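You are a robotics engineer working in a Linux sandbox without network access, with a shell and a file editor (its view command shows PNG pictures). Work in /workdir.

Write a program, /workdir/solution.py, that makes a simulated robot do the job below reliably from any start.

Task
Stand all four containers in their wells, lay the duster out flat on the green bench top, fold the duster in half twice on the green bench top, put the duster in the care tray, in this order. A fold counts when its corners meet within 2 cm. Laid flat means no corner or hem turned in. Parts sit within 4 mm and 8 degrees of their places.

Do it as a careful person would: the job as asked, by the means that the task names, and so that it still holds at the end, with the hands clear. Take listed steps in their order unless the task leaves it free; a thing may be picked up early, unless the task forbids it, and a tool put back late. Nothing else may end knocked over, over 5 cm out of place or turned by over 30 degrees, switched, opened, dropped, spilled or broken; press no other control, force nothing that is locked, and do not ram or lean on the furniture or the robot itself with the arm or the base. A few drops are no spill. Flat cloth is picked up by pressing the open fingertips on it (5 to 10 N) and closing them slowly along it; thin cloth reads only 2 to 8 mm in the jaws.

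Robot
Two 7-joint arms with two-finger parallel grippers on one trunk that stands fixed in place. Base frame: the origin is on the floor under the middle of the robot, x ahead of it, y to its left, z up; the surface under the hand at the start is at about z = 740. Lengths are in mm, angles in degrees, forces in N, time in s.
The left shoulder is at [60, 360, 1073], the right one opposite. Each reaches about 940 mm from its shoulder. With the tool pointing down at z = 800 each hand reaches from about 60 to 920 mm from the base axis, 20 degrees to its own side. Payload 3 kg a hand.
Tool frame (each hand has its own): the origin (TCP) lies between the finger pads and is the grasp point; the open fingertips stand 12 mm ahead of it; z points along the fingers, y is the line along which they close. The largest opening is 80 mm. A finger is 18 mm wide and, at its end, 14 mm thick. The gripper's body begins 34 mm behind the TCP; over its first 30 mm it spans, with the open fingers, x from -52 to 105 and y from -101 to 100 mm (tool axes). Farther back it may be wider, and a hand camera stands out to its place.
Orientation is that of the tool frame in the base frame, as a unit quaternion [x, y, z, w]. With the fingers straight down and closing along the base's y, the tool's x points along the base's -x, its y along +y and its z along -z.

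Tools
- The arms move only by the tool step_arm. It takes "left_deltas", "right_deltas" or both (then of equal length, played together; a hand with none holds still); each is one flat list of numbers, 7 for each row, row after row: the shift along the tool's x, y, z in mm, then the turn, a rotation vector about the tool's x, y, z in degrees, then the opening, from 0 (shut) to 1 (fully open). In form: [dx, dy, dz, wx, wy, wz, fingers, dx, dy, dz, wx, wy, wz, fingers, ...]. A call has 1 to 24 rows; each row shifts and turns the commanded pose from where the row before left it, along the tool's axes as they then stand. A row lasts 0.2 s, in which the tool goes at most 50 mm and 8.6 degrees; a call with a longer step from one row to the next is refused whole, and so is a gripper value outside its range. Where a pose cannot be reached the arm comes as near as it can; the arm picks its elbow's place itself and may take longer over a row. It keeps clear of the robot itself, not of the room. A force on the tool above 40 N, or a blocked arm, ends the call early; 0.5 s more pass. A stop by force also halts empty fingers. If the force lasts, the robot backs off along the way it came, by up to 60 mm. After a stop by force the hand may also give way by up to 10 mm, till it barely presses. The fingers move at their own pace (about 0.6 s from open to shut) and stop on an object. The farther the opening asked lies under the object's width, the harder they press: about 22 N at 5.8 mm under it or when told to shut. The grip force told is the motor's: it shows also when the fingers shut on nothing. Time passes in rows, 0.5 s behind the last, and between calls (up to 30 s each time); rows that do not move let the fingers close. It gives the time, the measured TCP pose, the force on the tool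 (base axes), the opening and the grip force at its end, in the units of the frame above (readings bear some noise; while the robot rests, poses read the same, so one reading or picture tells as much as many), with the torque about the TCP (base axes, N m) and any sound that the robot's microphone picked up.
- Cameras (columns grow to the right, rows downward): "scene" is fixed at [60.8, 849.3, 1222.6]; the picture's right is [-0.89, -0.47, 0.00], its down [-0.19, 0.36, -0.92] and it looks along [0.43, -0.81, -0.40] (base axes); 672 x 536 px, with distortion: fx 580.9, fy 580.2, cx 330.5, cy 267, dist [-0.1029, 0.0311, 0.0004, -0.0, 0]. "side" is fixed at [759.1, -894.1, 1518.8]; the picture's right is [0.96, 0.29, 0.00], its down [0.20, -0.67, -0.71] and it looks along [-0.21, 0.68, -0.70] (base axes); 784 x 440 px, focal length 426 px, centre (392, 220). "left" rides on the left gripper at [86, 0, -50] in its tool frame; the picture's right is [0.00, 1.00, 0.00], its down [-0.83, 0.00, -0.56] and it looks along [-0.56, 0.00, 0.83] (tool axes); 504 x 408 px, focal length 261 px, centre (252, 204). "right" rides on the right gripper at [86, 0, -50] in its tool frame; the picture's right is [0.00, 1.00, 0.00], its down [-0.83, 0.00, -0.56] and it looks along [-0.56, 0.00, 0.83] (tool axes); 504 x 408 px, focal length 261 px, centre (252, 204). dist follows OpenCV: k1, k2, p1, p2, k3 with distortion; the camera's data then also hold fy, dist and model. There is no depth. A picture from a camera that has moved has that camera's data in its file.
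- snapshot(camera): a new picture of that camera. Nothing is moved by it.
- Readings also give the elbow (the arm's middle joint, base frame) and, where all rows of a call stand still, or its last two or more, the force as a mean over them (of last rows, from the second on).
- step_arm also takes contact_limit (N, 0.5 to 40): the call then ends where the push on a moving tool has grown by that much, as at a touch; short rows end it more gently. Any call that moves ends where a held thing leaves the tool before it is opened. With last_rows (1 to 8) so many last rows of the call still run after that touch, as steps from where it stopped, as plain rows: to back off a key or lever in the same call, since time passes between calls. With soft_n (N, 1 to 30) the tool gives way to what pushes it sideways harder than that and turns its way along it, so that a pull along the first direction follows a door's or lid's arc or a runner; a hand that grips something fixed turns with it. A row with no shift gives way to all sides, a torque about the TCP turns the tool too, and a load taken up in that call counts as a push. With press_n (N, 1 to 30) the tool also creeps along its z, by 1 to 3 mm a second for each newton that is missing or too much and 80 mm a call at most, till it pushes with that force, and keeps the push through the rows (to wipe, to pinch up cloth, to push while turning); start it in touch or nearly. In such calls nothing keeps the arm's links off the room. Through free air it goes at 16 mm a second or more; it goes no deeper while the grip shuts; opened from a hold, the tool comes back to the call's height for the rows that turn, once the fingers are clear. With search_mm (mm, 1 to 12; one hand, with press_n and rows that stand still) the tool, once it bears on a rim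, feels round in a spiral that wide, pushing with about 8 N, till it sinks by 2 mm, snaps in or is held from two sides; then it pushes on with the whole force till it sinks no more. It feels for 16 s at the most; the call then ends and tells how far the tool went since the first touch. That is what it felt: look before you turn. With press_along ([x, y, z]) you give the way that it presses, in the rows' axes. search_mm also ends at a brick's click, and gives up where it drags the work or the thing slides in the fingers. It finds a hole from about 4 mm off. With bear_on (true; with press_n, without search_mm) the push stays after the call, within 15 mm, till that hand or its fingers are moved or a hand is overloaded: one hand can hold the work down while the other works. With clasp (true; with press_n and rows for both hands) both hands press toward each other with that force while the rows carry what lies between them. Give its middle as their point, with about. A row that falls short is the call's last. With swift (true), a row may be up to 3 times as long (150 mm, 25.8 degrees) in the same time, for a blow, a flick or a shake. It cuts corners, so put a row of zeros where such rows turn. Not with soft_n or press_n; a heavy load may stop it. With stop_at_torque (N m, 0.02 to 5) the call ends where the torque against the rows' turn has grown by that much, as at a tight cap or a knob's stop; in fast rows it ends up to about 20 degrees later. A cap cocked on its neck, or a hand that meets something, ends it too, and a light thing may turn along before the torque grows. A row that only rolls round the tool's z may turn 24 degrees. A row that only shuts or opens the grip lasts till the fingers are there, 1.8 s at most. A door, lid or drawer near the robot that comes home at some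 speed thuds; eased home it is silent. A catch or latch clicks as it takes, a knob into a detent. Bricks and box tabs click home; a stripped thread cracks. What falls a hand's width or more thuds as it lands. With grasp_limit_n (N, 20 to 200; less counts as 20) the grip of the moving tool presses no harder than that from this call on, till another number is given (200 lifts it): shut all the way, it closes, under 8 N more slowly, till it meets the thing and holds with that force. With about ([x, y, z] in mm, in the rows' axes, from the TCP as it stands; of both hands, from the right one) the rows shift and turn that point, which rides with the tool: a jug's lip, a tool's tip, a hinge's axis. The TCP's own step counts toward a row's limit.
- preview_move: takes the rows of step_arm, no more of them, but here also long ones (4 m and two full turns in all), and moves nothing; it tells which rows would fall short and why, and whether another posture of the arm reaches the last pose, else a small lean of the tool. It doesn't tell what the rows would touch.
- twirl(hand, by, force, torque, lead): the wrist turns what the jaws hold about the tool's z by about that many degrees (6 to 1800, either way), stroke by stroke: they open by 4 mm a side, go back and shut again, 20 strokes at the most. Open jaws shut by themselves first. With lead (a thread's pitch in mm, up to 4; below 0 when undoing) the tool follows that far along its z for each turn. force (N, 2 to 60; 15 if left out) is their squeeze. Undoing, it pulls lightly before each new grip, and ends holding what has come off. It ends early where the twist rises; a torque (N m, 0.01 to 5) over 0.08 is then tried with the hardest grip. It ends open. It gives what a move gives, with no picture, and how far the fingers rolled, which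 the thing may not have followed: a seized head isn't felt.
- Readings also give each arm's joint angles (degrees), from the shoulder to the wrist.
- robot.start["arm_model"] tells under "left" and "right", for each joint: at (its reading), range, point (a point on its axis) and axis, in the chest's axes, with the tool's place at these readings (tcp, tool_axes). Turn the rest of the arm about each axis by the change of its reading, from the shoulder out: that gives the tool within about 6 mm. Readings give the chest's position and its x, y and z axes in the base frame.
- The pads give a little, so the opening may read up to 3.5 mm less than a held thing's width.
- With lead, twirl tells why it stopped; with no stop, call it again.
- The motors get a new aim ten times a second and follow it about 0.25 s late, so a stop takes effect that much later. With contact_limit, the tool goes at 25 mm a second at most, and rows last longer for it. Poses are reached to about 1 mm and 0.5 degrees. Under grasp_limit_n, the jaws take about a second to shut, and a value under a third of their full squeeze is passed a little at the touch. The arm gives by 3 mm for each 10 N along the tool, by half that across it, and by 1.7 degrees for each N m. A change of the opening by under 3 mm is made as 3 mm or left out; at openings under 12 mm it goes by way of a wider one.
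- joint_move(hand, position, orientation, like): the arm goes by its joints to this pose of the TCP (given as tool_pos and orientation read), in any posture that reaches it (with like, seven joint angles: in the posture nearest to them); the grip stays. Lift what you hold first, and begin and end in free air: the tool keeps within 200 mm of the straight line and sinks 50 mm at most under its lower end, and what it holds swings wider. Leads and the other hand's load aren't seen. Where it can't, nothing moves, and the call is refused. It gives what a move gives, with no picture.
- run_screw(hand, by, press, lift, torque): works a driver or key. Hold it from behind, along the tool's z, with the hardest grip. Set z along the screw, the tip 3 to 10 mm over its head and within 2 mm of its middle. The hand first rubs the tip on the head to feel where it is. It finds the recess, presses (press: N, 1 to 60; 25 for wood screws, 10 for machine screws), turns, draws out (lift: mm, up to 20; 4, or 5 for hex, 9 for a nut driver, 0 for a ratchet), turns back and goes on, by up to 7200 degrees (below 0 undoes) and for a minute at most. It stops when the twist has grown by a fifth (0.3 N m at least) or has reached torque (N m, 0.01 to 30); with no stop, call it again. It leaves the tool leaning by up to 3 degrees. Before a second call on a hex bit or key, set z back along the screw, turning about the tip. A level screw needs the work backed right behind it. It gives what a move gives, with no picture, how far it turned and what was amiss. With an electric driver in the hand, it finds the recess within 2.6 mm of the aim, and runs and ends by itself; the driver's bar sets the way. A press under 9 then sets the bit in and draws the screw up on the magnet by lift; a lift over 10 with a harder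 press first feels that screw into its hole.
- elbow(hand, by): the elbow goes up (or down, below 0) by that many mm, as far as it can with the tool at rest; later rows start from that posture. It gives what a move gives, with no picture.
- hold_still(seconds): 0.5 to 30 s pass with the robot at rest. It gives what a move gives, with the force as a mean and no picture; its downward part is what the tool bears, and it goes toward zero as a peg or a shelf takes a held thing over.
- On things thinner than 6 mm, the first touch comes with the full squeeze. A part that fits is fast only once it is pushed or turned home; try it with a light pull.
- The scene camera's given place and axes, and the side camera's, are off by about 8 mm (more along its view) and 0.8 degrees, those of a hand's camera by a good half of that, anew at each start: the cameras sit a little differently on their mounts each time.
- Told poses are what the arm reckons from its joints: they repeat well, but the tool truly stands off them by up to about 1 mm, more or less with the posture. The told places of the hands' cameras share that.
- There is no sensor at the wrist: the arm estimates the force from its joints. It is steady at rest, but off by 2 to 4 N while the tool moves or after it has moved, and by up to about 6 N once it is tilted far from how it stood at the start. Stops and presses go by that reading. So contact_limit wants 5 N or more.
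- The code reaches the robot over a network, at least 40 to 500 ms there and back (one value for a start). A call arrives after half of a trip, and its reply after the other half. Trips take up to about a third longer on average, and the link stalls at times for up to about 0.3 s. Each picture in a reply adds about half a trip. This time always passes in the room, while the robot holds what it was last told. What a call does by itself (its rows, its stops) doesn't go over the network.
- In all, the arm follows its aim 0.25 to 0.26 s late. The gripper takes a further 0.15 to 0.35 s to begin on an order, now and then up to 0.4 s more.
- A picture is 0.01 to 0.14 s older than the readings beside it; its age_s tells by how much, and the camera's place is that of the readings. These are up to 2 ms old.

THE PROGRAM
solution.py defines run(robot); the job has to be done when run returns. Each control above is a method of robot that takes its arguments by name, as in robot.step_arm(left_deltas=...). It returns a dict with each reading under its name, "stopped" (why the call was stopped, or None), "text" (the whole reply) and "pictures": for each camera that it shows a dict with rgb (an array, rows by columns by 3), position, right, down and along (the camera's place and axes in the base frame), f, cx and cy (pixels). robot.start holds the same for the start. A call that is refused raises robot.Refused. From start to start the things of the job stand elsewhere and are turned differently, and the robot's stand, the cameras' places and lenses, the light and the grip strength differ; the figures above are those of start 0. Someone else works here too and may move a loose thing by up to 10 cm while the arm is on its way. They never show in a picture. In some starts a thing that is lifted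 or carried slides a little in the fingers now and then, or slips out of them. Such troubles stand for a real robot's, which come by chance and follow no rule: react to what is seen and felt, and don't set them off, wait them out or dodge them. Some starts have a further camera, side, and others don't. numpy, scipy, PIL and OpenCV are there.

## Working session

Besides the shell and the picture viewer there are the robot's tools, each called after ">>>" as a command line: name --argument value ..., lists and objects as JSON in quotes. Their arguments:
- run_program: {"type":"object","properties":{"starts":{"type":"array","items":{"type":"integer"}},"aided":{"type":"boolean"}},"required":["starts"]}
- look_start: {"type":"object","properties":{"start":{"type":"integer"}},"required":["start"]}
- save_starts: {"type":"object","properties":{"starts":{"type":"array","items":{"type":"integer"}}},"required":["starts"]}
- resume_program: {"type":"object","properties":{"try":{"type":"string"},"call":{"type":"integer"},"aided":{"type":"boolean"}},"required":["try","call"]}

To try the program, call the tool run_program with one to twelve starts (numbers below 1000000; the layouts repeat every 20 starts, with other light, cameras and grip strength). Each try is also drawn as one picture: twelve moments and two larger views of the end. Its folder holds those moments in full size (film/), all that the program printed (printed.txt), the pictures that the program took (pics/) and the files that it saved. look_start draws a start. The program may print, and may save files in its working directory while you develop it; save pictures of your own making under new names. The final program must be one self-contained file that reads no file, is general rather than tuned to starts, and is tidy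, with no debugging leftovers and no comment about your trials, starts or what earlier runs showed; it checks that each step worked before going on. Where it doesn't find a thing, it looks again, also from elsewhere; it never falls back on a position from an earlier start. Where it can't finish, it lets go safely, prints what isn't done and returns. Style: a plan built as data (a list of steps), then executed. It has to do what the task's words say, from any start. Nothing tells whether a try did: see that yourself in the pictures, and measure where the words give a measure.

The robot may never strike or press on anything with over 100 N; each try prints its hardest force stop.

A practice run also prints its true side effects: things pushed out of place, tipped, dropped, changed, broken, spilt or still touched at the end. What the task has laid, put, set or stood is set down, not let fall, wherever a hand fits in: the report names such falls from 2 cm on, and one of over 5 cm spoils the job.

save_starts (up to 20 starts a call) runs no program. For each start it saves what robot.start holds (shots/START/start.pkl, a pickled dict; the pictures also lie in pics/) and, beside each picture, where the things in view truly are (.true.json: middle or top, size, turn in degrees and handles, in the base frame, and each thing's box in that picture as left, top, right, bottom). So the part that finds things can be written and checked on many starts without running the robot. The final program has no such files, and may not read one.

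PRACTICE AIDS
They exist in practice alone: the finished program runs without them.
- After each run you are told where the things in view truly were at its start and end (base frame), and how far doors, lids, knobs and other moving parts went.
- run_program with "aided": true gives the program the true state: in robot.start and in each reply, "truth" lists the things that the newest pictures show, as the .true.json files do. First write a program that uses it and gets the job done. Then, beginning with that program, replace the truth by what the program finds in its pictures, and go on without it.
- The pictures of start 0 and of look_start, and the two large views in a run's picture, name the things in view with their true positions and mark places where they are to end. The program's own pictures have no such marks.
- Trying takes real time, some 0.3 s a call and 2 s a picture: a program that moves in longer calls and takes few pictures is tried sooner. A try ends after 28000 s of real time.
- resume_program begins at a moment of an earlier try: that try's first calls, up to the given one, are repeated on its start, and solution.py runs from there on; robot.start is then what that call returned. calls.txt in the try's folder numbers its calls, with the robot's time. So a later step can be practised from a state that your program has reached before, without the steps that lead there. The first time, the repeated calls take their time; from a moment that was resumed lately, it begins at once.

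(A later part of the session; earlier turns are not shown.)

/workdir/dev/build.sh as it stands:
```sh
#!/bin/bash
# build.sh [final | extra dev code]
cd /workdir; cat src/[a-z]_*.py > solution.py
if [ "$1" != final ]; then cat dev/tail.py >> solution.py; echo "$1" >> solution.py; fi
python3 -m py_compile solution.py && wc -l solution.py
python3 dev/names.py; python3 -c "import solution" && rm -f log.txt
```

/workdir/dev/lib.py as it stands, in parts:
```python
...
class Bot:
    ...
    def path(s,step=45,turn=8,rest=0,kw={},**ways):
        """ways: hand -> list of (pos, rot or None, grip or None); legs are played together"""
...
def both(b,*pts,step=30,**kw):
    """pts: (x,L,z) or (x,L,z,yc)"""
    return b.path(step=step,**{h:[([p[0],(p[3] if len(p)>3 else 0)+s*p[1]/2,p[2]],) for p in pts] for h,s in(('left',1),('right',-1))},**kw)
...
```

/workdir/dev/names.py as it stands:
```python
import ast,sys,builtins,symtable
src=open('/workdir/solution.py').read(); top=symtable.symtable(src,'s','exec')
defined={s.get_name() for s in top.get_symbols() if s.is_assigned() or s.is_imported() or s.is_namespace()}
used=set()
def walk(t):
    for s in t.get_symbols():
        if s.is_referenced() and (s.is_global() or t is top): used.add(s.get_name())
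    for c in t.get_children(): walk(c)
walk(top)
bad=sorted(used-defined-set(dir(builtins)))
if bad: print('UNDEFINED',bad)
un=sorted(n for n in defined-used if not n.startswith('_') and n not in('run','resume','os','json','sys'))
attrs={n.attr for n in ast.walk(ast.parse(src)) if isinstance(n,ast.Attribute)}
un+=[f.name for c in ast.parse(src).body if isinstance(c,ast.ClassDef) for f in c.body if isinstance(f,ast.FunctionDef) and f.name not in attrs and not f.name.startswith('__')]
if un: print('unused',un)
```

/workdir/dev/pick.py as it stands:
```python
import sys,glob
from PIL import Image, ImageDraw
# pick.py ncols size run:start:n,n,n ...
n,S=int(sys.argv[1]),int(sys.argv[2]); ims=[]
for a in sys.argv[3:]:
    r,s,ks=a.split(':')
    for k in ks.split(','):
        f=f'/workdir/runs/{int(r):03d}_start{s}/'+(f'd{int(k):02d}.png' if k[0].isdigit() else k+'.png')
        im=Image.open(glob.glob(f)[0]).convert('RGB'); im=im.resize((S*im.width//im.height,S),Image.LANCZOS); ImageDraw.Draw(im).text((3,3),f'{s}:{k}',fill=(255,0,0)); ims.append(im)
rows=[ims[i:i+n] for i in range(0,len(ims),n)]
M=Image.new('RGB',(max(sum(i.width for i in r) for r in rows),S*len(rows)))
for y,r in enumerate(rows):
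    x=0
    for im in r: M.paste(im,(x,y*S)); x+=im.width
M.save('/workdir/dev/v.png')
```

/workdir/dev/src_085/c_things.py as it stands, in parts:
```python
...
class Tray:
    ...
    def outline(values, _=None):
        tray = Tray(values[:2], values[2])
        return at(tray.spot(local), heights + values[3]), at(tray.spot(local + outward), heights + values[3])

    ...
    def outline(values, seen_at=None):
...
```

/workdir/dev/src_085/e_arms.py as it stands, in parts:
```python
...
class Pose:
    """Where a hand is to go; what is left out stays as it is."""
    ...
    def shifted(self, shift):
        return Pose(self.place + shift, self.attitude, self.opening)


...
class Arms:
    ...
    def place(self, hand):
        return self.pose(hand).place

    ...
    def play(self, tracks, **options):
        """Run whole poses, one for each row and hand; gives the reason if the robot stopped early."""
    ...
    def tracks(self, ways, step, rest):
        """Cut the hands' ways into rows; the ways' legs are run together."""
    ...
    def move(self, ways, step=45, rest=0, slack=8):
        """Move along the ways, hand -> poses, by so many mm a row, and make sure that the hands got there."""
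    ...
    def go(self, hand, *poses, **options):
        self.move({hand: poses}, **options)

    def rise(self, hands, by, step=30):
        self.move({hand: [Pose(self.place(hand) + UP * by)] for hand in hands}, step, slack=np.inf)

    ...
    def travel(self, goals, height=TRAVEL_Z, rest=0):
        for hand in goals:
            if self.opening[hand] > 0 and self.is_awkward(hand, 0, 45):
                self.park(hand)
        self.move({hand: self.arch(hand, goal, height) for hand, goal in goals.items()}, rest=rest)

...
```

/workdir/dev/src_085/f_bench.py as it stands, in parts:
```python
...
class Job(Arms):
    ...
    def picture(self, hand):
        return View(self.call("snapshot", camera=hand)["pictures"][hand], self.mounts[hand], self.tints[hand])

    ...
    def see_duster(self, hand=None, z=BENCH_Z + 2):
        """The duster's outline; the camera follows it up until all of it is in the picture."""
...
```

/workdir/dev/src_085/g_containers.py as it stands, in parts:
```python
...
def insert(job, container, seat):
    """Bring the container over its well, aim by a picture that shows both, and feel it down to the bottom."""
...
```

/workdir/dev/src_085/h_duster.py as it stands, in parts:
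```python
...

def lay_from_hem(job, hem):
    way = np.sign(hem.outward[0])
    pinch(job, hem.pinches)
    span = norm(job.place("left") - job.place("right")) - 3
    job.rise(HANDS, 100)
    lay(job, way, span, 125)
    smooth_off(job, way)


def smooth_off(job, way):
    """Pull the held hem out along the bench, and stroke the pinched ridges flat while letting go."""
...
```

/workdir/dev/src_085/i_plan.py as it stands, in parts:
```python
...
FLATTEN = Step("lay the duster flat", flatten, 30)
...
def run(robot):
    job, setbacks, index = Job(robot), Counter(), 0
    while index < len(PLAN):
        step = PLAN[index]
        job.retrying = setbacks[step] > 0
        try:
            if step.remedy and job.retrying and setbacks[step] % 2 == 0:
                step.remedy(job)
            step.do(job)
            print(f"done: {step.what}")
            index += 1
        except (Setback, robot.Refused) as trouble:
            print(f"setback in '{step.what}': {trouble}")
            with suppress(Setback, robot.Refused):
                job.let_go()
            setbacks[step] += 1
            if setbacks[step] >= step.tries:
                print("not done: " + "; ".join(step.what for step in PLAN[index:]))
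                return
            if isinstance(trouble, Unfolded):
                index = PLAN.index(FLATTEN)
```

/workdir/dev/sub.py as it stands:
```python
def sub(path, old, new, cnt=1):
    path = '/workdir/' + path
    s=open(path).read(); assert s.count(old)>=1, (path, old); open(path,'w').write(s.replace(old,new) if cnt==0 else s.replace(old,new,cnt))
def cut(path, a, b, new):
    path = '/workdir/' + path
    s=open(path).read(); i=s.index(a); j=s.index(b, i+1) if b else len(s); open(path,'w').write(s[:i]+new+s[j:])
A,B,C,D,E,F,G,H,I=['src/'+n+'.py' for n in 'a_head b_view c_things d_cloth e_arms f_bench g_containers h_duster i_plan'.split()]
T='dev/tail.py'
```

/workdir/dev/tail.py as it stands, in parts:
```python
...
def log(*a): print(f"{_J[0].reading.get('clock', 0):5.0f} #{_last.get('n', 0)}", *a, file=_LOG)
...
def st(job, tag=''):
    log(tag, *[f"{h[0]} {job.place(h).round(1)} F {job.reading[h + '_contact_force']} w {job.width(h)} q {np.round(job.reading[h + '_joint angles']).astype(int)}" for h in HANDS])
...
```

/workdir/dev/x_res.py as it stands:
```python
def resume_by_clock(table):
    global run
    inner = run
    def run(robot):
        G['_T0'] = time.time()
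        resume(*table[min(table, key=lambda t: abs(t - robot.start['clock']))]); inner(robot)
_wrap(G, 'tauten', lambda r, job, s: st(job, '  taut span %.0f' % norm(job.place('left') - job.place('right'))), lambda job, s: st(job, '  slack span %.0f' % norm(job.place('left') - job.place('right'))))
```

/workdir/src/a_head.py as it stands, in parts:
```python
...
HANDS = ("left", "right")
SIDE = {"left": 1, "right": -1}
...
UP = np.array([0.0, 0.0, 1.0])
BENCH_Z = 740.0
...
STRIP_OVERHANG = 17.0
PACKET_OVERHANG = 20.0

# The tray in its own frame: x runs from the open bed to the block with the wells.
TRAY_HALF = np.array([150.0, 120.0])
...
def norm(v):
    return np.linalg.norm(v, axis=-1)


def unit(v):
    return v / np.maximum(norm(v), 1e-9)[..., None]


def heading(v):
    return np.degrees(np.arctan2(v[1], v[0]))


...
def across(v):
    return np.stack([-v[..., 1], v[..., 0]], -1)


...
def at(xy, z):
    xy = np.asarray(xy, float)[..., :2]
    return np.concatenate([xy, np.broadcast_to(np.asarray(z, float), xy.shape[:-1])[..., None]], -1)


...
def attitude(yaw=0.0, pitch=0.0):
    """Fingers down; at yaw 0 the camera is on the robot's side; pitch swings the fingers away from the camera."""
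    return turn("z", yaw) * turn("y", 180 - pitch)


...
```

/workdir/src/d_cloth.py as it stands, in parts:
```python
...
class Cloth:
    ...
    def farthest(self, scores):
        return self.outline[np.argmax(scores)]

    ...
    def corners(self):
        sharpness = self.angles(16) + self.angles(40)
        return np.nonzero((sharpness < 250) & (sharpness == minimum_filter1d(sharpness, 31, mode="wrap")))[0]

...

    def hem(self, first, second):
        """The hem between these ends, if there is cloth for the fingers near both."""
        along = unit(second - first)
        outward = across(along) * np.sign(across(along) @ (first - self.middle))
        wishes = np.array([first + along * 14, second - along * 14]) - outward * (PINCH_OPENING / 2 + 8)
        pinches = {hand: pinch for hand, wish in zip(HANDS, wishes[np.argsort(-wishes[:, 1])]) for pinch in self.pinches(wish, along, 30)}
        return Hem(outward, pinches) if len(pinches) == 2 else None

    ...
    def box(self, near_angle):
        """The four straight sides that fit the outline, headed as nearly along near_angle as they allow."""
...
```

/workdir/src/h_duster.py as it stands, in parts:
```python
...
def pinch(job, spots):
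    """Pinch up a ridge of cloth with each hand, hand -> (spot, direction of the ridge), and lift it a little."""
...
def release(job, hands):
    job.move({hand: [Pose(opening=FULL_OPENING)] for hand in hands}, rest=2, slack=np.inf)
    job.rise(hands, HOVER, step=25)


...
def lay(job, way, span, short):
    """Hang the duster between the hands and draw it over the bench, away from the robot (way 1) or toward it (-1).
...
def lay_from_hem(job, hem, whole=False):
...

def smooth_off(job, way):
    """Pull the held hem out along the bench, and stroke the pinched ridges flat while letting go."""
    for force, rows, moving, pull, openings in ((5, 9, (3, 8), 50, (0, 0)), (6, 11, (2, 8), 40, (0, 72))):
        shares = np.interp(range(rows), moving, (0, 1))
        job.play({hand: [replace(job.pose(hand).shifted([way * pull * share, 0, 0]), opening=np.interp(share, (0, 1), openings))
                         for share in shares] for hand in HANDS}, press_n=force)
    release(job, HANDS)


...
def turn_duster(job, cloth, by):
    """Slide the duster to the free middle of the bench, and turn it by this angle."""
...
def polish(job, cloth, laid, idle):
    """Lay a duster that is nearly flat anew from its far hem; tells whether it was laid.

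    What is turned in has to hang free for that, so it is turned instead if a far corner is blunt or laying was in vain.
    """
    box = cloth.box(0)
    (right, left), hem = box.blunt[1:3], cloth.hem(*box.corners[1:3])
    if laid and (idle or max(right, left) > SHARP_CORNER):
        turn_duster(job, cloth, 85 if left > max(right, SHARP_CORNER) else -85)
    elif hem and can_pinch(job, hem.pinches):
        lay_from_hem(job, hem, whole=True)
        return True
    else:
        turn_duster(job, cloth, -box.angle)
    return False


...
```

View /workdir/dev/v.png

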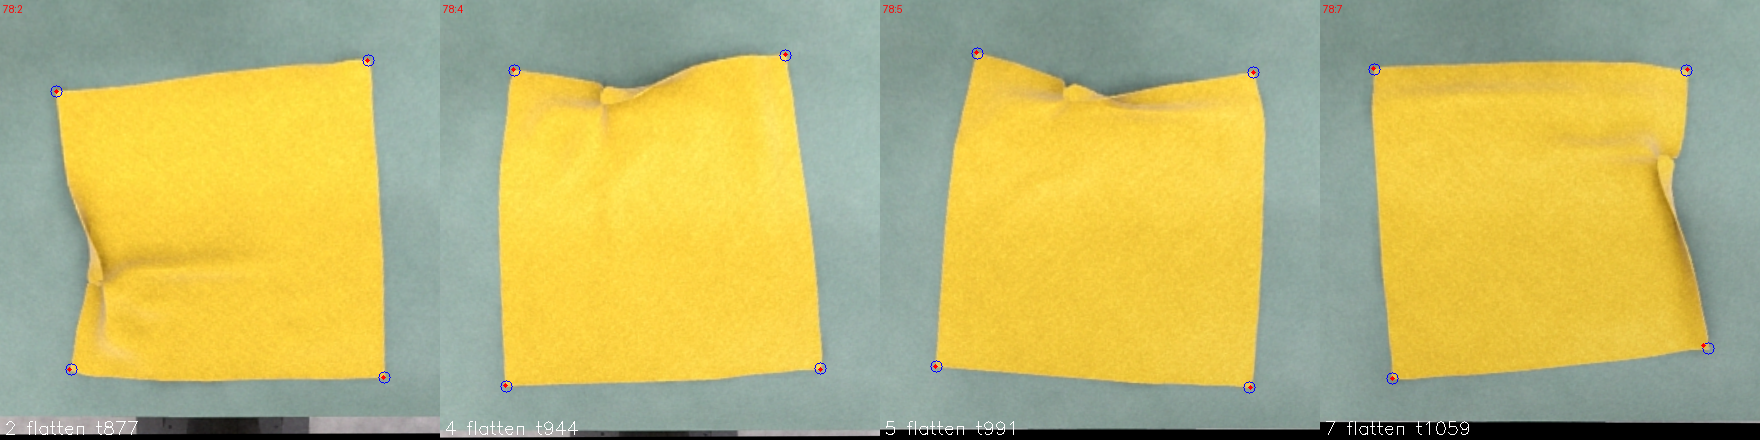

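```bash
cd /workdir; cat > dev/x_knot.py <<'E'
def tauten(job, span):
    for k in range(9):
        apart = job.place("left") - job.place("right")
        goal = max(290, norm(apart) + 10)
        ways = {hand: [Pose(job.place(hand) + unit(apart) * SIDE[hand] * (goal - norm(apart)) / 2)] for hand in HANDS}
        stop = job.play(job.tracks(ways, 2, 2))
        st(job, '  span %.0f' % norm(job.place('left') - job.place('right')))
        if stop or abs(job.reading['left_contact_force'][1]) > 22: break
    job.picture('left')
    apart = job.place("left") - job.place("right")
    job.move({hand: [Pose(job.place(hand) + unit(apart) * SIDE[hand] * (292 - norm(apart)) / 2)] for hand in HANDS}, step=5, rest=2)
    st(job, '  back')
def exp(job):
    turn_duster(job, job.see_duster(), -85)
    polish(job, job.see_duster(), False, 0)
    job.see_duster()
object.__setattr__(FLATTEN, 'do', exp)
E
dev/build.sh "$(cat dev/x_res.py dev/x_knot.py)
resume_by_clock({874: ('085_start78', 5), 843: ('085_start71', 5)}); LIMIT=420; del PLAN[6:]"
```

```text
2105 solution.py
unused ['load_state']
```

>>> resume_program --try "085_start78" --call 494 --aided true

```text
start 78: the program ran to its end; ended at 991 s after 48 calls; force stops 0; side effects: none; picture: runs/088_start78/film.png
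truly, at the start (base frame, mm): light oil bottle middle [756.0, 77.0, 790.0], turned -45.0 degrees; metal polish pot middle [642.0, 225.0, 766.0], turned -124.0 degrees; grease tub middle [446.0, 138.0, 770.0], turned -174.0 degrees; wax stick middle [588.0, -13.0, 771.0], turned 153.0 degrees; duster middle [587.0, -112.0, 762.0], its own corners [[590.0, -110.0, 741.0], [526.0, -20.0, 760.0], [517.0, -166.0, 760.0], [624.0, -250.0, 741.0]], 27% lying open; green bench top top [560.0, -185.0, 740.0], turned 90.0 degrees; care tray top [454.0, -500.0, 748.0], turned 90.0 degrees; light switch rocker middle [833.0, 100.0, 1193.0], turned to 7.0 degrees (shut -7.0, open 7.0); care tray middle [485.0, -500.0, 754.0], turned -90.0 degrees; door lever middle [872.0, 462.0, 1021.0], turned to -0.0 degrees (shut 0.0, open 40.0)
truly, at the end (base frame, mm): light oil bottle middle [600.0, -414.0, 798.0], turned 45.0 degrees; metal polish pot middle [601.0, -476.0, 774.0], turned -50.0 degrees; grease tub middle [602.0, -539.0, 778.0], turned -115.0 degrees; wax stick middle [602.0, -591.0, 779.0], turned -147.0 degrees; duster middle [511.0, 6.0, 752.0], its own corners [[543.0, -1.0, 744.0], [363.0, 115.0, 742.0], [492.0, -4.0, 741.0], [663.0, 8.0, 741.0]], 45% lying open; green bench top top [560.0, -185.0, 740.0], turned 90.0 degrees; care tray top [454.0, -500.0, 748.0], turned 90.0 degrees; light switch rocker middle [833.0, 100.0, 1193.0], turned to 7.0 degrees (shut -7.0, open 7.0)
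truly, parts that move: light switch rocker turns from -7 (shut) to 7 (open) degrees: 7 at the start, 7 to 7 on the way, 7 at the end; door lever turns from 0 (shut) to 40 (open) degrees: -0 at the start, -0 to -0 on the way, -0 at the end
last done: lay the duster flat; setbacks 1; end 990s real 140s cpu 3
```

```bash
cd /workdir; ls -dt runs/* | head -1; cut -c1-230 $(ls -dt runs/* | head -1)/log.txt | tail -n +6
```

```text
runs/088_start78
  876 #154 cloth 1 exp whole 0 area 0.92 L [317.6 283.5] W [302.  311.4] ang 3.5 stray 15.7 blunt 4.8 hems 3 near [43.3 43.3] T (330,-153,2) (647,-137,4) (616,174,5) (338,161,1) sides [317. 313. 278. 314.] max 434 open 0.96 top 22
  877 #156 cloth 2 exp whole 1 area 0.93 L [322.9 288.2] W [301.4 310.8] ang 3.5 stray 14.4 blunt 5.0 hems 3 near [38.2 38.4] T (330,-153,2) (647,-137,4) (616,174,5) (338,161,1) sides [317. 313. 278. 314.] max 434 open 0.96 top 22
  877 #156 slide [481.8   1.    0. ] -> [490.   0. -85.]
  895 #162    joint_move left [-4.1, -31.7, -19.9, 149.7, -11.9, 61.0, -75.4] [ 400.1  520.2 1060.4]
  898 #164 cloth 3 exp whole 1 area 0.93 L [305.1 305.8] W [318.6 292.9] ang 8.6 stray 13.5 blunt 4.5 hems 3 near [75.9 30.6] T (323,133,2) (369,-176,4) (670,-117,21) (637,166,1) sides [312. 307. 286. 316.] max 435 open 0.94 top 2
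  898 #164 pinch {'left': ([587.0, 152.0], 98), 'right': ([623.0, -111.0], 98)}
  914 #168   pinched [4.2, 3.0]
  917 #169   span 289 l [584.2 163.  773.6] F [-0.1, -2.3, 0.3] w 4.0 q [ 19  32   1 123  -2  24 -60] r [ 624.9 -123.2  774.7] F [-2.8, 4.7, -0.3] w 3.0 q [ 45  41 -22 110  26  34 -93]
  918 #170   span 295 l [583.6 166.2 773.8] F [0.1, -6.8, 1.2] w 4.0 q [ 19  32   1 124  -2  24 -61] r [ 625.1 -126.3  774.6] F [-3.6, 7.6, 1.5] w 3.0 q [ 44  41 -22 111  26  33 -93]
  920 #171   span 305 l [583.  170.9 774.2] F [-0.3, -6.0, -0.8] w 4.0 q [ 18  32   1 124  -2  24 -61] r [ 626.  -131.4  775.5] F [-1.4, 6.5, 0.8] w 2.9 q [ 44  40 -22 111  26  33 -94]
  922 #172   STOP stopped in row 5 (right hand): the held thing left the tool; the commanded pose is now the measured one [582.1 179.  773.5] [ 627.5 -139.6  775. ]
  922 #172   span 322 l [582.1 179.  773.5] F [-0.3, -0.1, -0.3] w 3.9 q [ 18  32   1 125  -2  24 -62] r [ 627.5 -139.6  775. ] F [-0.2, 0.7, 1.2] w 0.0 q [ 44  40 -22 111  26  33 -94]
  923 #174   back l [583.8 164.9 773. ] F [-1.3, 0.0, 0.1] w 3.9 q [ 19  32   1 124  -2  24 -60] r [ 625.2 -124.7  775.2] F [0.2, -0.4, -0.6] w 0.0 q [ 44  41 -22 111  26  34 -92]
  925 #175 lay 1.0 span 285 [[-212,175,-130],[-179,-141,-131],[114,-50,-132],[-13,157,-32]]
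  929 #176 == setback in 'lay the duster flat': the duster is not between the fingers
  935 #179    joint_move right [-3.8, -31.7, -20.1, 149.6, -11.7, 61.1, -75.3] [ 400.2 -519.4 1060.3]
  950 #185 cloth 4 exp whole 1 area 0.39 L [188.  144.7] W [261.2 322.7] ang 11.1 stray 16.5 blunt 30.9 hems 1 near [ 67.5 108.5] T (450,-16,3) (375,-202,1) (463,-51,1) (459,117,1) sides [201. 175. 168. 133.] max 330 open 0.4 top 
  950 #185 slide [451.7 -62.6   0. ] -> [490.   0. -85.]
  969 #191    joint_move left [-4.0, -31.8, -20.1, 149.7, -11.7, 60.9, -75.4] [ 400.   520.6 1060.4]
  971 #193 cloth 5 exp whole 1 area 0.47 L [338.5 177.7] W [217.  276.8] ang 35.3 stray 37.5 blunt 51.1 hems 0 near [109.7 -12.7] T (524,8,1) (303,41,2) (482,-8,1) (655,29,1) sides [223. 186. 177. 133.] max 352 open 0.47 top 37
  971 #193 slide [468.5   4.2   0. ] -> [490.    0.  -35.3]
  990 #200 cloth 6 exp whole 1 area 0.44 L [320.5 218.8] W [218.8 184. ] ang 7.6 stray 34.2 blunt 34.1 hems 0 near [85.8 64.5] T (543,-1,4) (363,115,2) (492,-4,1) (663,8,1) sides [214. 176. 171. 120.] max 319 open 0.45 top 49
  990 #200 == done: lay the duster flat
```

```bash
cd /workdir; cat > /tmp/e.py <<'E'
import sys; sys.path.insert(0,'/workdir/dev')
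from sub import *
cut(H,"def tauten(job, span):","def smooth_off(",'''def lay_from_hem(job, hem):
    way = np.sign(hem.outward[0])
    pinch(job, hem.pinches)
    span = norm(job.place("left") - job.place("right")) - 3
    job.rise(HANDS, 100)
    lay(job, way, span, 125)
    smooth_off(job, way)


''')
sub(H,"lay_from_hem(job, hem, whole=True)","lay_from_hem(job, hem)")
E
python3 /tmp/e.py; sed -i '/tauten/d' dev/x_res.py
cat > dev/x_knot.py <<'E'
def dent(cloth):
    hull = cv2.convexHull(cloth.outline.astype(np.float32))
    d = np.array([cv2.pointPolygonTest(hull, p.tolist(), True) for p in cloth.outline]); k = d.argmax()
    along = unit(cloth.outline[(k + 25) % len(d)] - cloth.outline[k - 25])
    log('dent', d[k], cloth.outline[k], along)
    return cloth.outline[k], along, d[k]
def exp(job):
    for mode in ('pinch along', 'rub out', 'pinch across', 'rub along', 'rub back'):
        cloth = job.see_duster(); spot, along, depth = dent(cloth); inward = across(along)
        if depth < 7: return
        log('MODE', mode); hand = 'left'
        if mode.startswith('pinch'):
            pinch(job, {hand: (spot + inward * 10, inward if mode == 'pinch along' else along)}); release(job, [hand])
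        else:
            way = {'rub out': -inward, 'rub along': along, 'rub back': -along}[mode]
            a, b = spot + inward * 8 - way * 35, spot + inward * 8 + way * 20
            hold = Pose(at(spot + inward * (120 if mode == 'rub out' else 110) - way * 70, BENCH_Z + 16), attitude(90 if mode != 'x' else 0), 0)
            pose = Pose(at(a, BENCH_Z + 18), attitude(-90), 0)
            job.travel({hand: pose.shifted(UP * 90)}); job.go(hand, pose, step=30, rest=1)
            job.play({hand: [replace(pose, place=at(p, BENCH_Z + 18)) for p in (*[a] * 8, *np.linspace(a, b, 14))]}, press_n=20)
            st(job); job.rise([hand], 90); job.go(hand, Pose(opening=80))
    job.see_duster()
object.__setattr__(FLATTEN, 'do', exp)
E
dev/build.sh "$(cat dev/x_res.py dev/x_knot.py)
resume_by_clock({874: ('085_start78', 5), 843: ('085_start71', 5)}); LIMIT=420; MAXSB=1; del PLAN[6:]"
```

```text
2100 solution.py
unused ['load_state']
```

>>> resume_program --try "085_start78" --call 494 --aided true

```text
start 78: the program ran to its end; ended at 974 s after 45 calls; force stops 1, the hardest at 40 N; side effects: none; picture: runs/089_start78/film.png
truly, at the start (base frame, mm): light oil bottle middle [756.0, 77.0, 790.0], turned -45.0 degrees; metal polish pot middle [642.0, 225.0, 766.0], turned -124.0 degrees; grease tub middle [446.0, 138.0, 770.0], turned -174.0 degrees; wax stick middle [588.0, -13.0, 771.0], turned 153.0 degrees; duster middle [587.0, -112.0, 762.0], its own corners [[590.0, -110.0, 741.0], [526.0, -20.0, 760.0], [517.0, -166.0, 760.0], [624.0, -250.0, 741.0]], 27% lying open; green bench top top [560.0, -185.0, 740.0], turned 90.0 degrees; care tray top [454.0, -500.0, 748.0], turned 90.0 degrees; light switch rocker middle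 [833.0, 100.0, 1193.0], turned to 7.0 degrees (shut -7.0, open 7.0); care tray middle [485.0, -500.0, 754.0], turned -90.0 degrees; door lever middle [872.0, 462.0, 1021.0], turned to -0.0 degrees (shut 0.0, open 40.0)
truly, at the end (base frame, mm): light oil bottle middle [600.0, -414.0, 798.0], turned 45.0 degrees; metal polish pot middle [601.0, -476.0, 774.0], turned -50.0 degrees; grease tub middle [602.0, -539.0, 778.0], turned -115.0 degrees; wax stick middle [602.0, -591.0, 779.0], turned -147.0 degrees; duster middle [439.0, 91.0, 743.0], its own corners [[308.0, -77.0, 742.0], [614.0, -33.0, 744.0], [542.0, 268.0, 743.0], [306.0, 234.0, 741.0]], 89% lying open; green bench top top [560.0, -185.0, 740.0], turned 90.0 degrees; care tray top [454.0, -500.0, 748.0], turned 90.0 degrees; care tray middle [485.0, -500.0, 754.0], turned -90.0 degrees; light switch rocker middle [833.0, 100.0, 1193.0], turned to 7.0 degrees (shut -7.0, open 7.0)
truly, parts that move: light switch rocker turns from -7 (shut) to 7 (open) degrees: 7 at the start, 7 to 7 on the way, 7 at the end; door lever turns from 0 (shut) to 40 (open) degrees: -0 at the start, -0 to -0 on the way, -0 at the end
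last done: lay the duster flat; setbacks 0; end 973s real 96s cpu 3
```

```bash
cd /workdir; d=$(ls -dt runs/* | head -1); echo $d; cut -c1-230 $d/log.txt | tail -n +6; python3 dev/pick.py 4 400 89:78:$(ls $d/d??.png | sed 's/.*d0*\([0-9]*\).png/\1/' | tail -n +2 | paste -sd,)
```

```text
runs/089_start78
  876 #154 cloth 1 exp whole 0 area 0.92 L [317.6 283.5] W [302.  311.4] ang 3.5 stray 15.7 blunt 4.8 hems 3 near [43.3 43.3] T (330,-153,2) (647,-137,4) (616,174,5) (338,161,1) sides [317. 313. 278. 314.] max 434 open 0.96 top 22
  877 #156 cloth 2 exp whole 1 area 0.93 L [322.9 288.4] W [301.5 310.8] ang 3.5 stray 14.4 blunt 4.9 hems 3 near [38.2 38.3] T (330,-153,2) (647,-137,4) (616,174,5) (338,161,1) sides [317. 313. 278. 314.] max 434 open 0.96 top 22
  877 #156 dent 24.81813688292571 [450.4 140.8] [-1.  -0.1]
  877 #156 MODE pinch along
  877 #156 pinch {'left': ([451.0, 131.0], -86)}
  893 #160   pinched [6.2]
  900 #165 cloth 3 exp whole 1 area 0.85 L [323.8 239.4] W [293.4 316.1] ang 4.7 stray 28.2 blunt 14.2 hems 1 near [37.1 62. ] T (330,-133,2) (645,-114,3) (586,194,4) (377,176,1) sides [316. 314. 210. 313.] max 415 open 0.86 top 3
  900 #165 dent 38.28602334546491 [453.3 143.5] [-1.  -0.1]
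  900 #165 MODE rub out
  912 #168  l [455.  152.8 754.7] F [-0.1, -6.4, 21.4] w 0.0 q [ 21  25   4 145 -12  10 -54] r [ 547.6    9.6 1081.7] F [-1.0, 0.6, 0.8] w 80.0 q [ 55  26 -28  83  22  95  25]
  918 #173 cloth 4 exp whole 1 area 0.85 L [302.6 251.3] W [299.4 312.8] ang 1.5 stray 18.2 blunt 9.3 hems 1 near [33.7 56.8] T (330,-84,2) (623,-77,4) (597,232,4) (363,227,1) sides [293. 310. 234. 313.] max 414 open 0.84 top 26
  918 #173 dent 28.24462338952824 [441.6 200. ] [-1.  -0.1]
  918 #173 MODE pinch across
  918 #173 pinch {'left': ([442.0, 190.0], -176)}
  933 #177   pinched [4.9]
  942 #181    joint_move right [-3.9, -31.7, -20.1, 149.7, -11.9, 61.0, -75.3] [ 400.3 -520.1 1060.3]
  944 #183 cloth 5 exp whole 1 area 0.85 L [299.5 258. ] W [298.3 313.7] ang -1.0 stray 14.9 blunt 10.1 hems 1 near [26.9 56.3] T (323,-55,2) (611,-64,4) (602,249,4) (364,254,1) sides [288. 313. 238. 312.] max 413 open 0.86 top 33
  944 #183 dent 25.641261559577693 [452.  228.1] [-1. -0.]
  944 #183 MODE rub along
  954 #186  l [436.5 218.6 754.8] F [5.1, 0.7, 21.5] w 0.0 q [  3  23  10 151 -32   7 -45] r [ 400.  -520.  1060.2] F [-2.0, 0.9, -0.2] w 80.0 q [ -4 -32 -20 150 -12  61 -75]
  961 #190 cloth 6 exp whole 1 area 0.87 L [317.  252.4] W [302.5 311. ] ang 8.4 stray 19.7 blunt 9.2 hems 2 near [15.5  5.6] T (308,-76,2) (614,-33,4) (542,268,3) (310,237,1) sides [309. 309. 234. 313.] max 416 open 0.88 top 26
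  961 #190 dent 29.28303144281514 [405.9 221.3] [-1.  -0.2]
  961 #190 MODE rub back
  967 #193   STOP stopped in row 3 (left hand): the force on the tool passed its limit at 40 N (the readings are from after the  [372.4 207.  754.2] [ 400.  -520.4 1060.3]
  967 #193  l [372.4 207.  754.2] F [-1.7, 0.5, 3.2] w 0.0 q [ 13  20   3 159 -41   2 -33] r [ 400.  -520.4 1060.3] F [-1.1, 0.3, 0.0] w 80.0 q [ -4 -32 -20 150 -12  61 -75]
  973 #197 cloth 7 exp whole 1 area 0.87 L [319.3 255.3] W [301.  311.4] ang 8.7 stray 17.9 blunt 9.4 hems 2 near [14.   3.6] T (308,-77,2) (614,-33,4) (542,268,3) (306,234,1) sides [309. 309. 238. 311.] max 417 open 0.89 top 24
  973 #197 == done: lay the duster flat
```

View /workdir/dev/v.png

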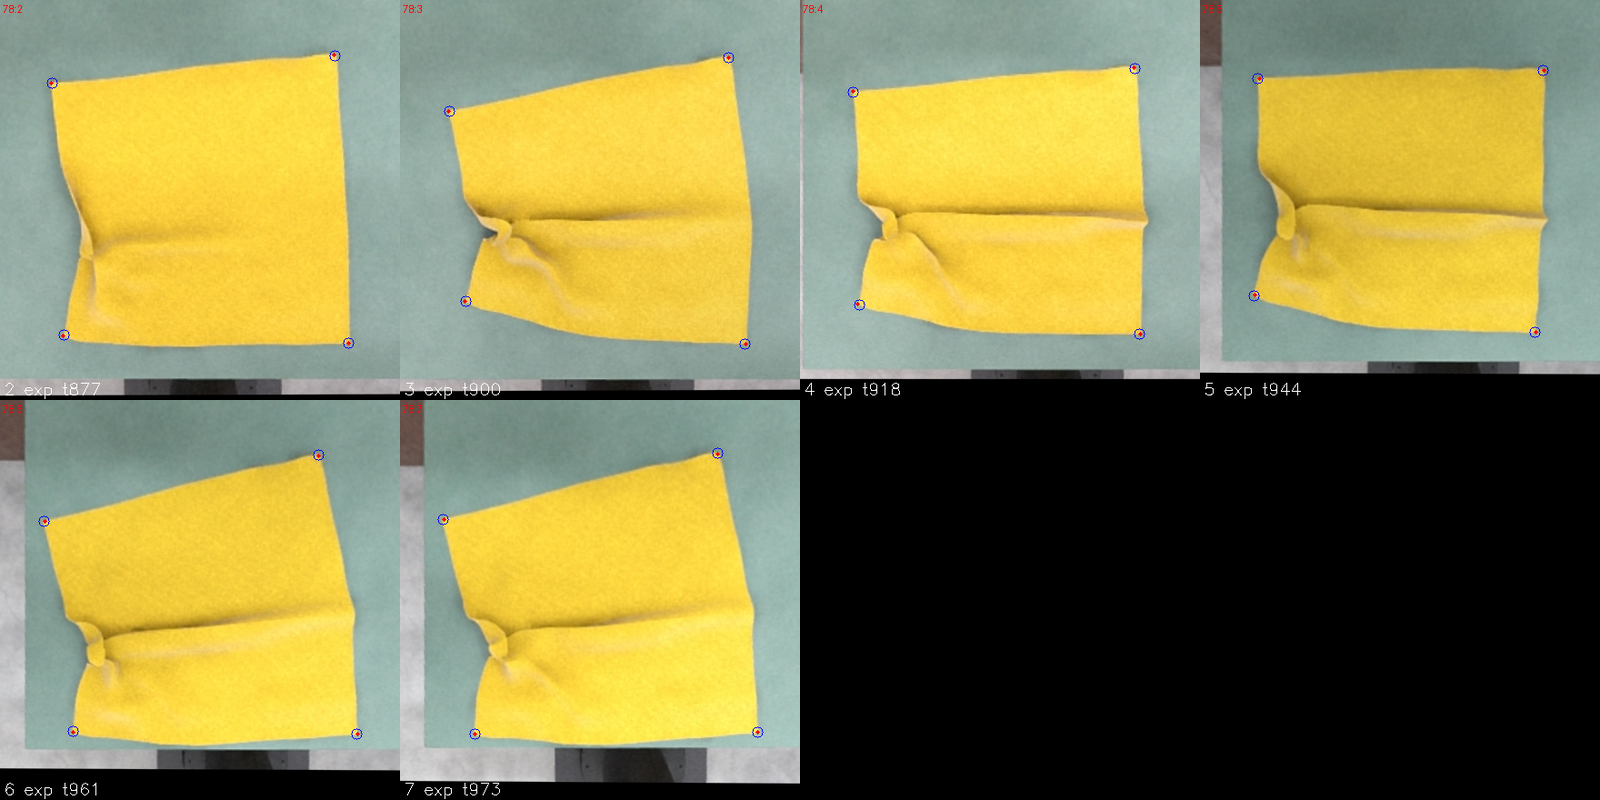

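```bash
cd /workdir; cat > dev/x_knot.py <<'E'
def exp(job):
    turn_duster(job, job.see_duster(), -85)
    for force, inset, pull in ((22, 14, 30), (28, 10, 40)):
        cloth = job.see_duster(); box = cloth.box(0)
        ends = {hand: cloth.farthest(cloth.outline @ [1, SIDE[hand]]) for hand in HANDS}; along = unit(ends['left'] - ends['right'])
        def pose(hand, out):
            return Pose(at(ends[hand] + along * SIDE[hand] * (out - 40) + across(along) * (inset + 8), BENCH_Z + 20), attitude(heading(along) - 90 - 90 * SIDE[hand]), 0)
        job.travel({hand: pose(hand, 0).shifted(UP * 90) for hand in HANDS}); job.move({hand: [pose(hand, 0)] for hand in HANDS}, step=30, rest=1)
        job.play({hand: [pose(hand, out) for out in (*[0] * 9, *np.linspace(0, pull, 12), pull, pull)] for hand in HANDS}, press_n=force)
        st(job); job.rise(HANDS, 90); job.move({hand: [Pose(opening=80)] for hand in HANDS})
    job.see_duster()
object.__setattr__(FLATTEN, 'do', exp)
E
dev/build.sh "$(cat dev/x_res.py dev/x_knot.py)
resume_by_clock({874: ('085_start78', 5), 843: ('085_start71', 5)}); LIMIT=420; MAXSB=1; del PLAN[6:]"
```

```text
2089 solution.py
unused ['load_state']
```

>>> resume_program --try "085_start78" --call 494 --aided true

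```text
start 78: the program ran to its end; ended at 939 s after 28 calls; force stops 0; side effects: none; picture: runs/090_start78/film.png
truly, at the start (base frame, mm): light oil bottle middle [756.0, 77.0, 790.0], turned -45.0 degrees; metal polish pot middle [642.0, 225.0, 766.0], turned -124.0 degrees; grease tub middle [446.0, 138.0, 770.0], turned -174.0 degrees; wax stick middle [588.0, -13.0, 771.0], turned 153.0 degrees; duster middle [587.0, -112.0, 762.0], its own corners [[590.0, -110.0, 741.0], [526.0, -20.0, 760.0], [517.0, -166.0, 760.0], [624.0, -250.0, 741.0]], 27% lying open; green bench top top [560.0, -185.0, 740.0], turned 90.0 degrees; care tray top [454.0, -500.0, 748.0], turned 90.0 degrees; light switch rocker middle [833.0, 100.0, 1193.0], turned to 7.0 degrees (shut -7.0, open 7.0); care tray middle [485.0, -500.0, 754.0], turned -90.0 degrees; door lever middle [872.0, 462.0, 1021.0], turned to -0.0 degrees (shut 0.0, open 40.0)
truly, at the end (base frame, mm): light oil bottle middle [600.0, -414.0, 798.0], turned 45.0 degrees; metal polish pot middle [601.0, -476.0, 774.0], turned -50.0 degrees; grease tub middle [602.0, -539.0, 778.0], turned -115.0 degrees; wax stick middle [602.0, -591.0, 779.0], turned -147.0 degrees; duster middle [513.0, -4.0, 743.0], its own corners [[338.0, 132.0, 742.0], [384.0, -180.0, 744.0], [688.0, -123.0, 743.0], [653.0, 147.0, 741.0]], 93% lying open; green bench top top [560.0, -185.0, 740.0], turned 90.0 degrees; care tray top [454.0, -500.0, 748.0], turned 90.0 degrees; light switch rocker middle [833.0, 100.0, 1193.0], turned to 7.0 degrees (shut -7.0, open 7.0)
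truly, parts that move: light switch rocker turns from -7 (shut) to 7 (open) degrees: 7 at the start, 7 to 7 on the way, 7 at the end; door lever turns from 0 (shut) to 40 (open) degrees: -0 at the start, -0 to -0 on the way, -0 at the end
last done: lay the duster flat; setbacks 0; end 939s real 62s cpu 3
```

```bash
cd /workdir; d=$(ls -dt runs/* | head -1); echo $d; cut -c1-230 $d/log.txt | tail -n +8; python3 dev/pick.py 4 400 90:78:$(ls $d/d??.png | sed 's/.*d0*\([0-9]*\).png/\1/' | tail -n +3 | paste -sd,)
```

```text
runs/090_start78
  877 #156 slide [481.8   1.    0. ] -> [490.   0. -85.]
  895 #162    joint_move left [-3.9, -31.8, -20.1, 149.8, -11.8, 60.7, -75.2] [ 400.5  520.1 1059.7]
  898 #164 cloth 3 exp whole 1 area 0.93 L [307.5 303.6] W [318.1 293.1] ang 8.8 stray 13.0 blunt 5.4 hems 3 near [75.3 28.6] T (322,132,2) (368,-176,4) (671,-119,19) (636,161,1) sides [311. 309. 283. 315.] max 431 open 0.95 top 2
  908 #167  l [618.  138.4 754.2] F [2.1, -14.5, 22.1] w 0.0 q [ 19  39   2 114  -2  26 -58] r [ 655.4 -107.3  753.5] F [-4.6, 16.4, 20.5] w 0.0 q [ 43  48 -20 102  28  35 -93]
  918 #172 cloth 4 exp whole 1 area 0.93 L [304.1 302.2] W [322.  292.6] ang 9.4 stray 12.5 blunt 5.4 hems 3 near [86.2 35.4] T (329,133,2) (379,-178,4) (681,-106,6) (640,167,1) sides [315. 310. 276. 313.] max 433 open 0.94 top 19
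  929 #175  l [624.8 150.3 754.2] F [2.7, -18.9, 27.8] w 0.0 q [ 15  40   5 114  -5  26 -58] r [664.  -96.  753.7] F [-4.4, 20.3, 28.0] w 0.0 q [ 41  49 -18  99  25  36 -91]
  939 #180 cloth 5 exp whole 1 area 0.92 L [303.6 301.9] W [324.7 288.3] ang 7.4 stray 14.5 blunt 7.5 hems 3 near [91.2 44.6] T (338,132,2) (384,-180,4) (688,-123,3) (653,147,1) sides [315. 309. 272. 315.] max 433 open 0.93 top 20
  939 #180 == done: lay the duster flat
```

View /workdir/dev/v.png

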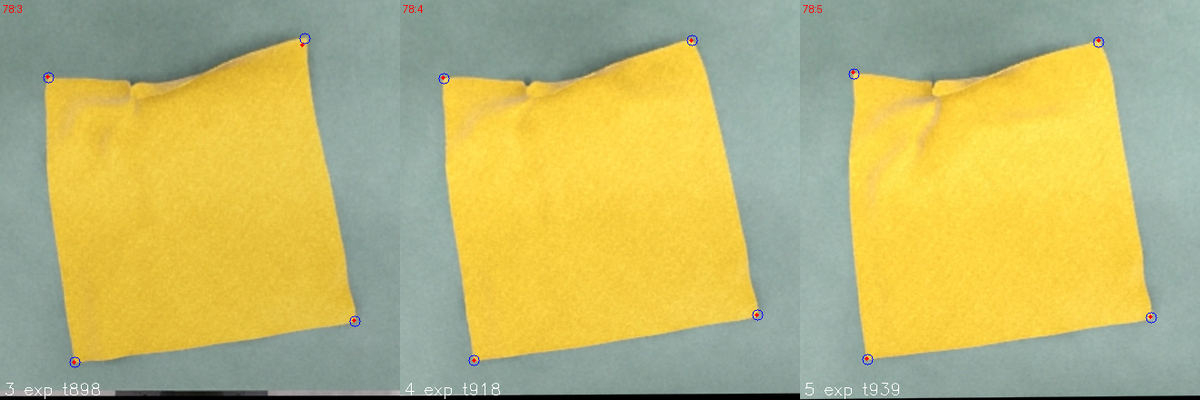

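```bash
cd /workdir; cat > /tmp/e.py <<'E'
import sys; sys.path.insert(0,'/workdir/dev')
from sub import *
sub(D,'''    def hem(self, first, second):
        """The hem between these ends, if there is cloth for the fingers near both."""''','''    def hem(self, first, second, inset=14):
        """The hem between these ends, if there is cloth for the fingers so far in from both."""''')
sub(D,"np.array([first + along * 14, second - along * 14])","np.array([first + along * inset, second - along * inset])")
sub(H,'''    (right, left), hem = box.blunt[1:3], cloth.hem(*box.corners[1:3])
''','''    right, left = box.blunt[1:3]
    hem = cloth.hem(*box.corners[1:3], inset=14 + min(idle, 6) * job.chance.uniform(-1, 1))
''')
sub(I,"if setbacks[step] >= step.tries:","if setbacks[step] >= step.tries or (step is FLATTEN and job.reading[\"clock\"] > PATIENCE):")
sub(A,"PACKET_OVERHANG = 20.0\n","PACKET_OVERHANG = 20.0\nPATIENCE = 3000.0                               # seconds after which a duster that will not lie flat is given up\n")
E
python3 /tmp/e.py; sed -n '/^def polish/,/^def use_hem/p' src/h_duster.py; dev/build.sh "LIMIT=2600; MAXSB=25"
```

```text
def polish(job, cloth, laid, idle):
    """Lay a duster that is nearly flat anew from its far hem; tells whether it was laid.

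    What is turned in has to hang free for that, so it is turned instead if a far corner is blunt or laying was in vain.
    """
    box = cloth.box(0)
    right, left = box.blunt[1:3]
    hem = cloth.hem(*box.corners[1:3], inset=14 + min(idle, 6) * job.chance.uniform(-1, 1))
    if laid and (idle or max(right, left) > SHARP_CORNER):
        turn_duster(job, cloth, 85 if left > max(right, SHARP_CORNER) else -85)
    elif hem and can_pinch(job, hem.pinches):
        lay_from_hem(job, hem)
        return True
    else:
        turn_duster(job, cloth, -box.angle)
    return False


def use_hem(job, cloth, hems, in_vain):
2073 solution.py
unused ['load_state', 'st']
```

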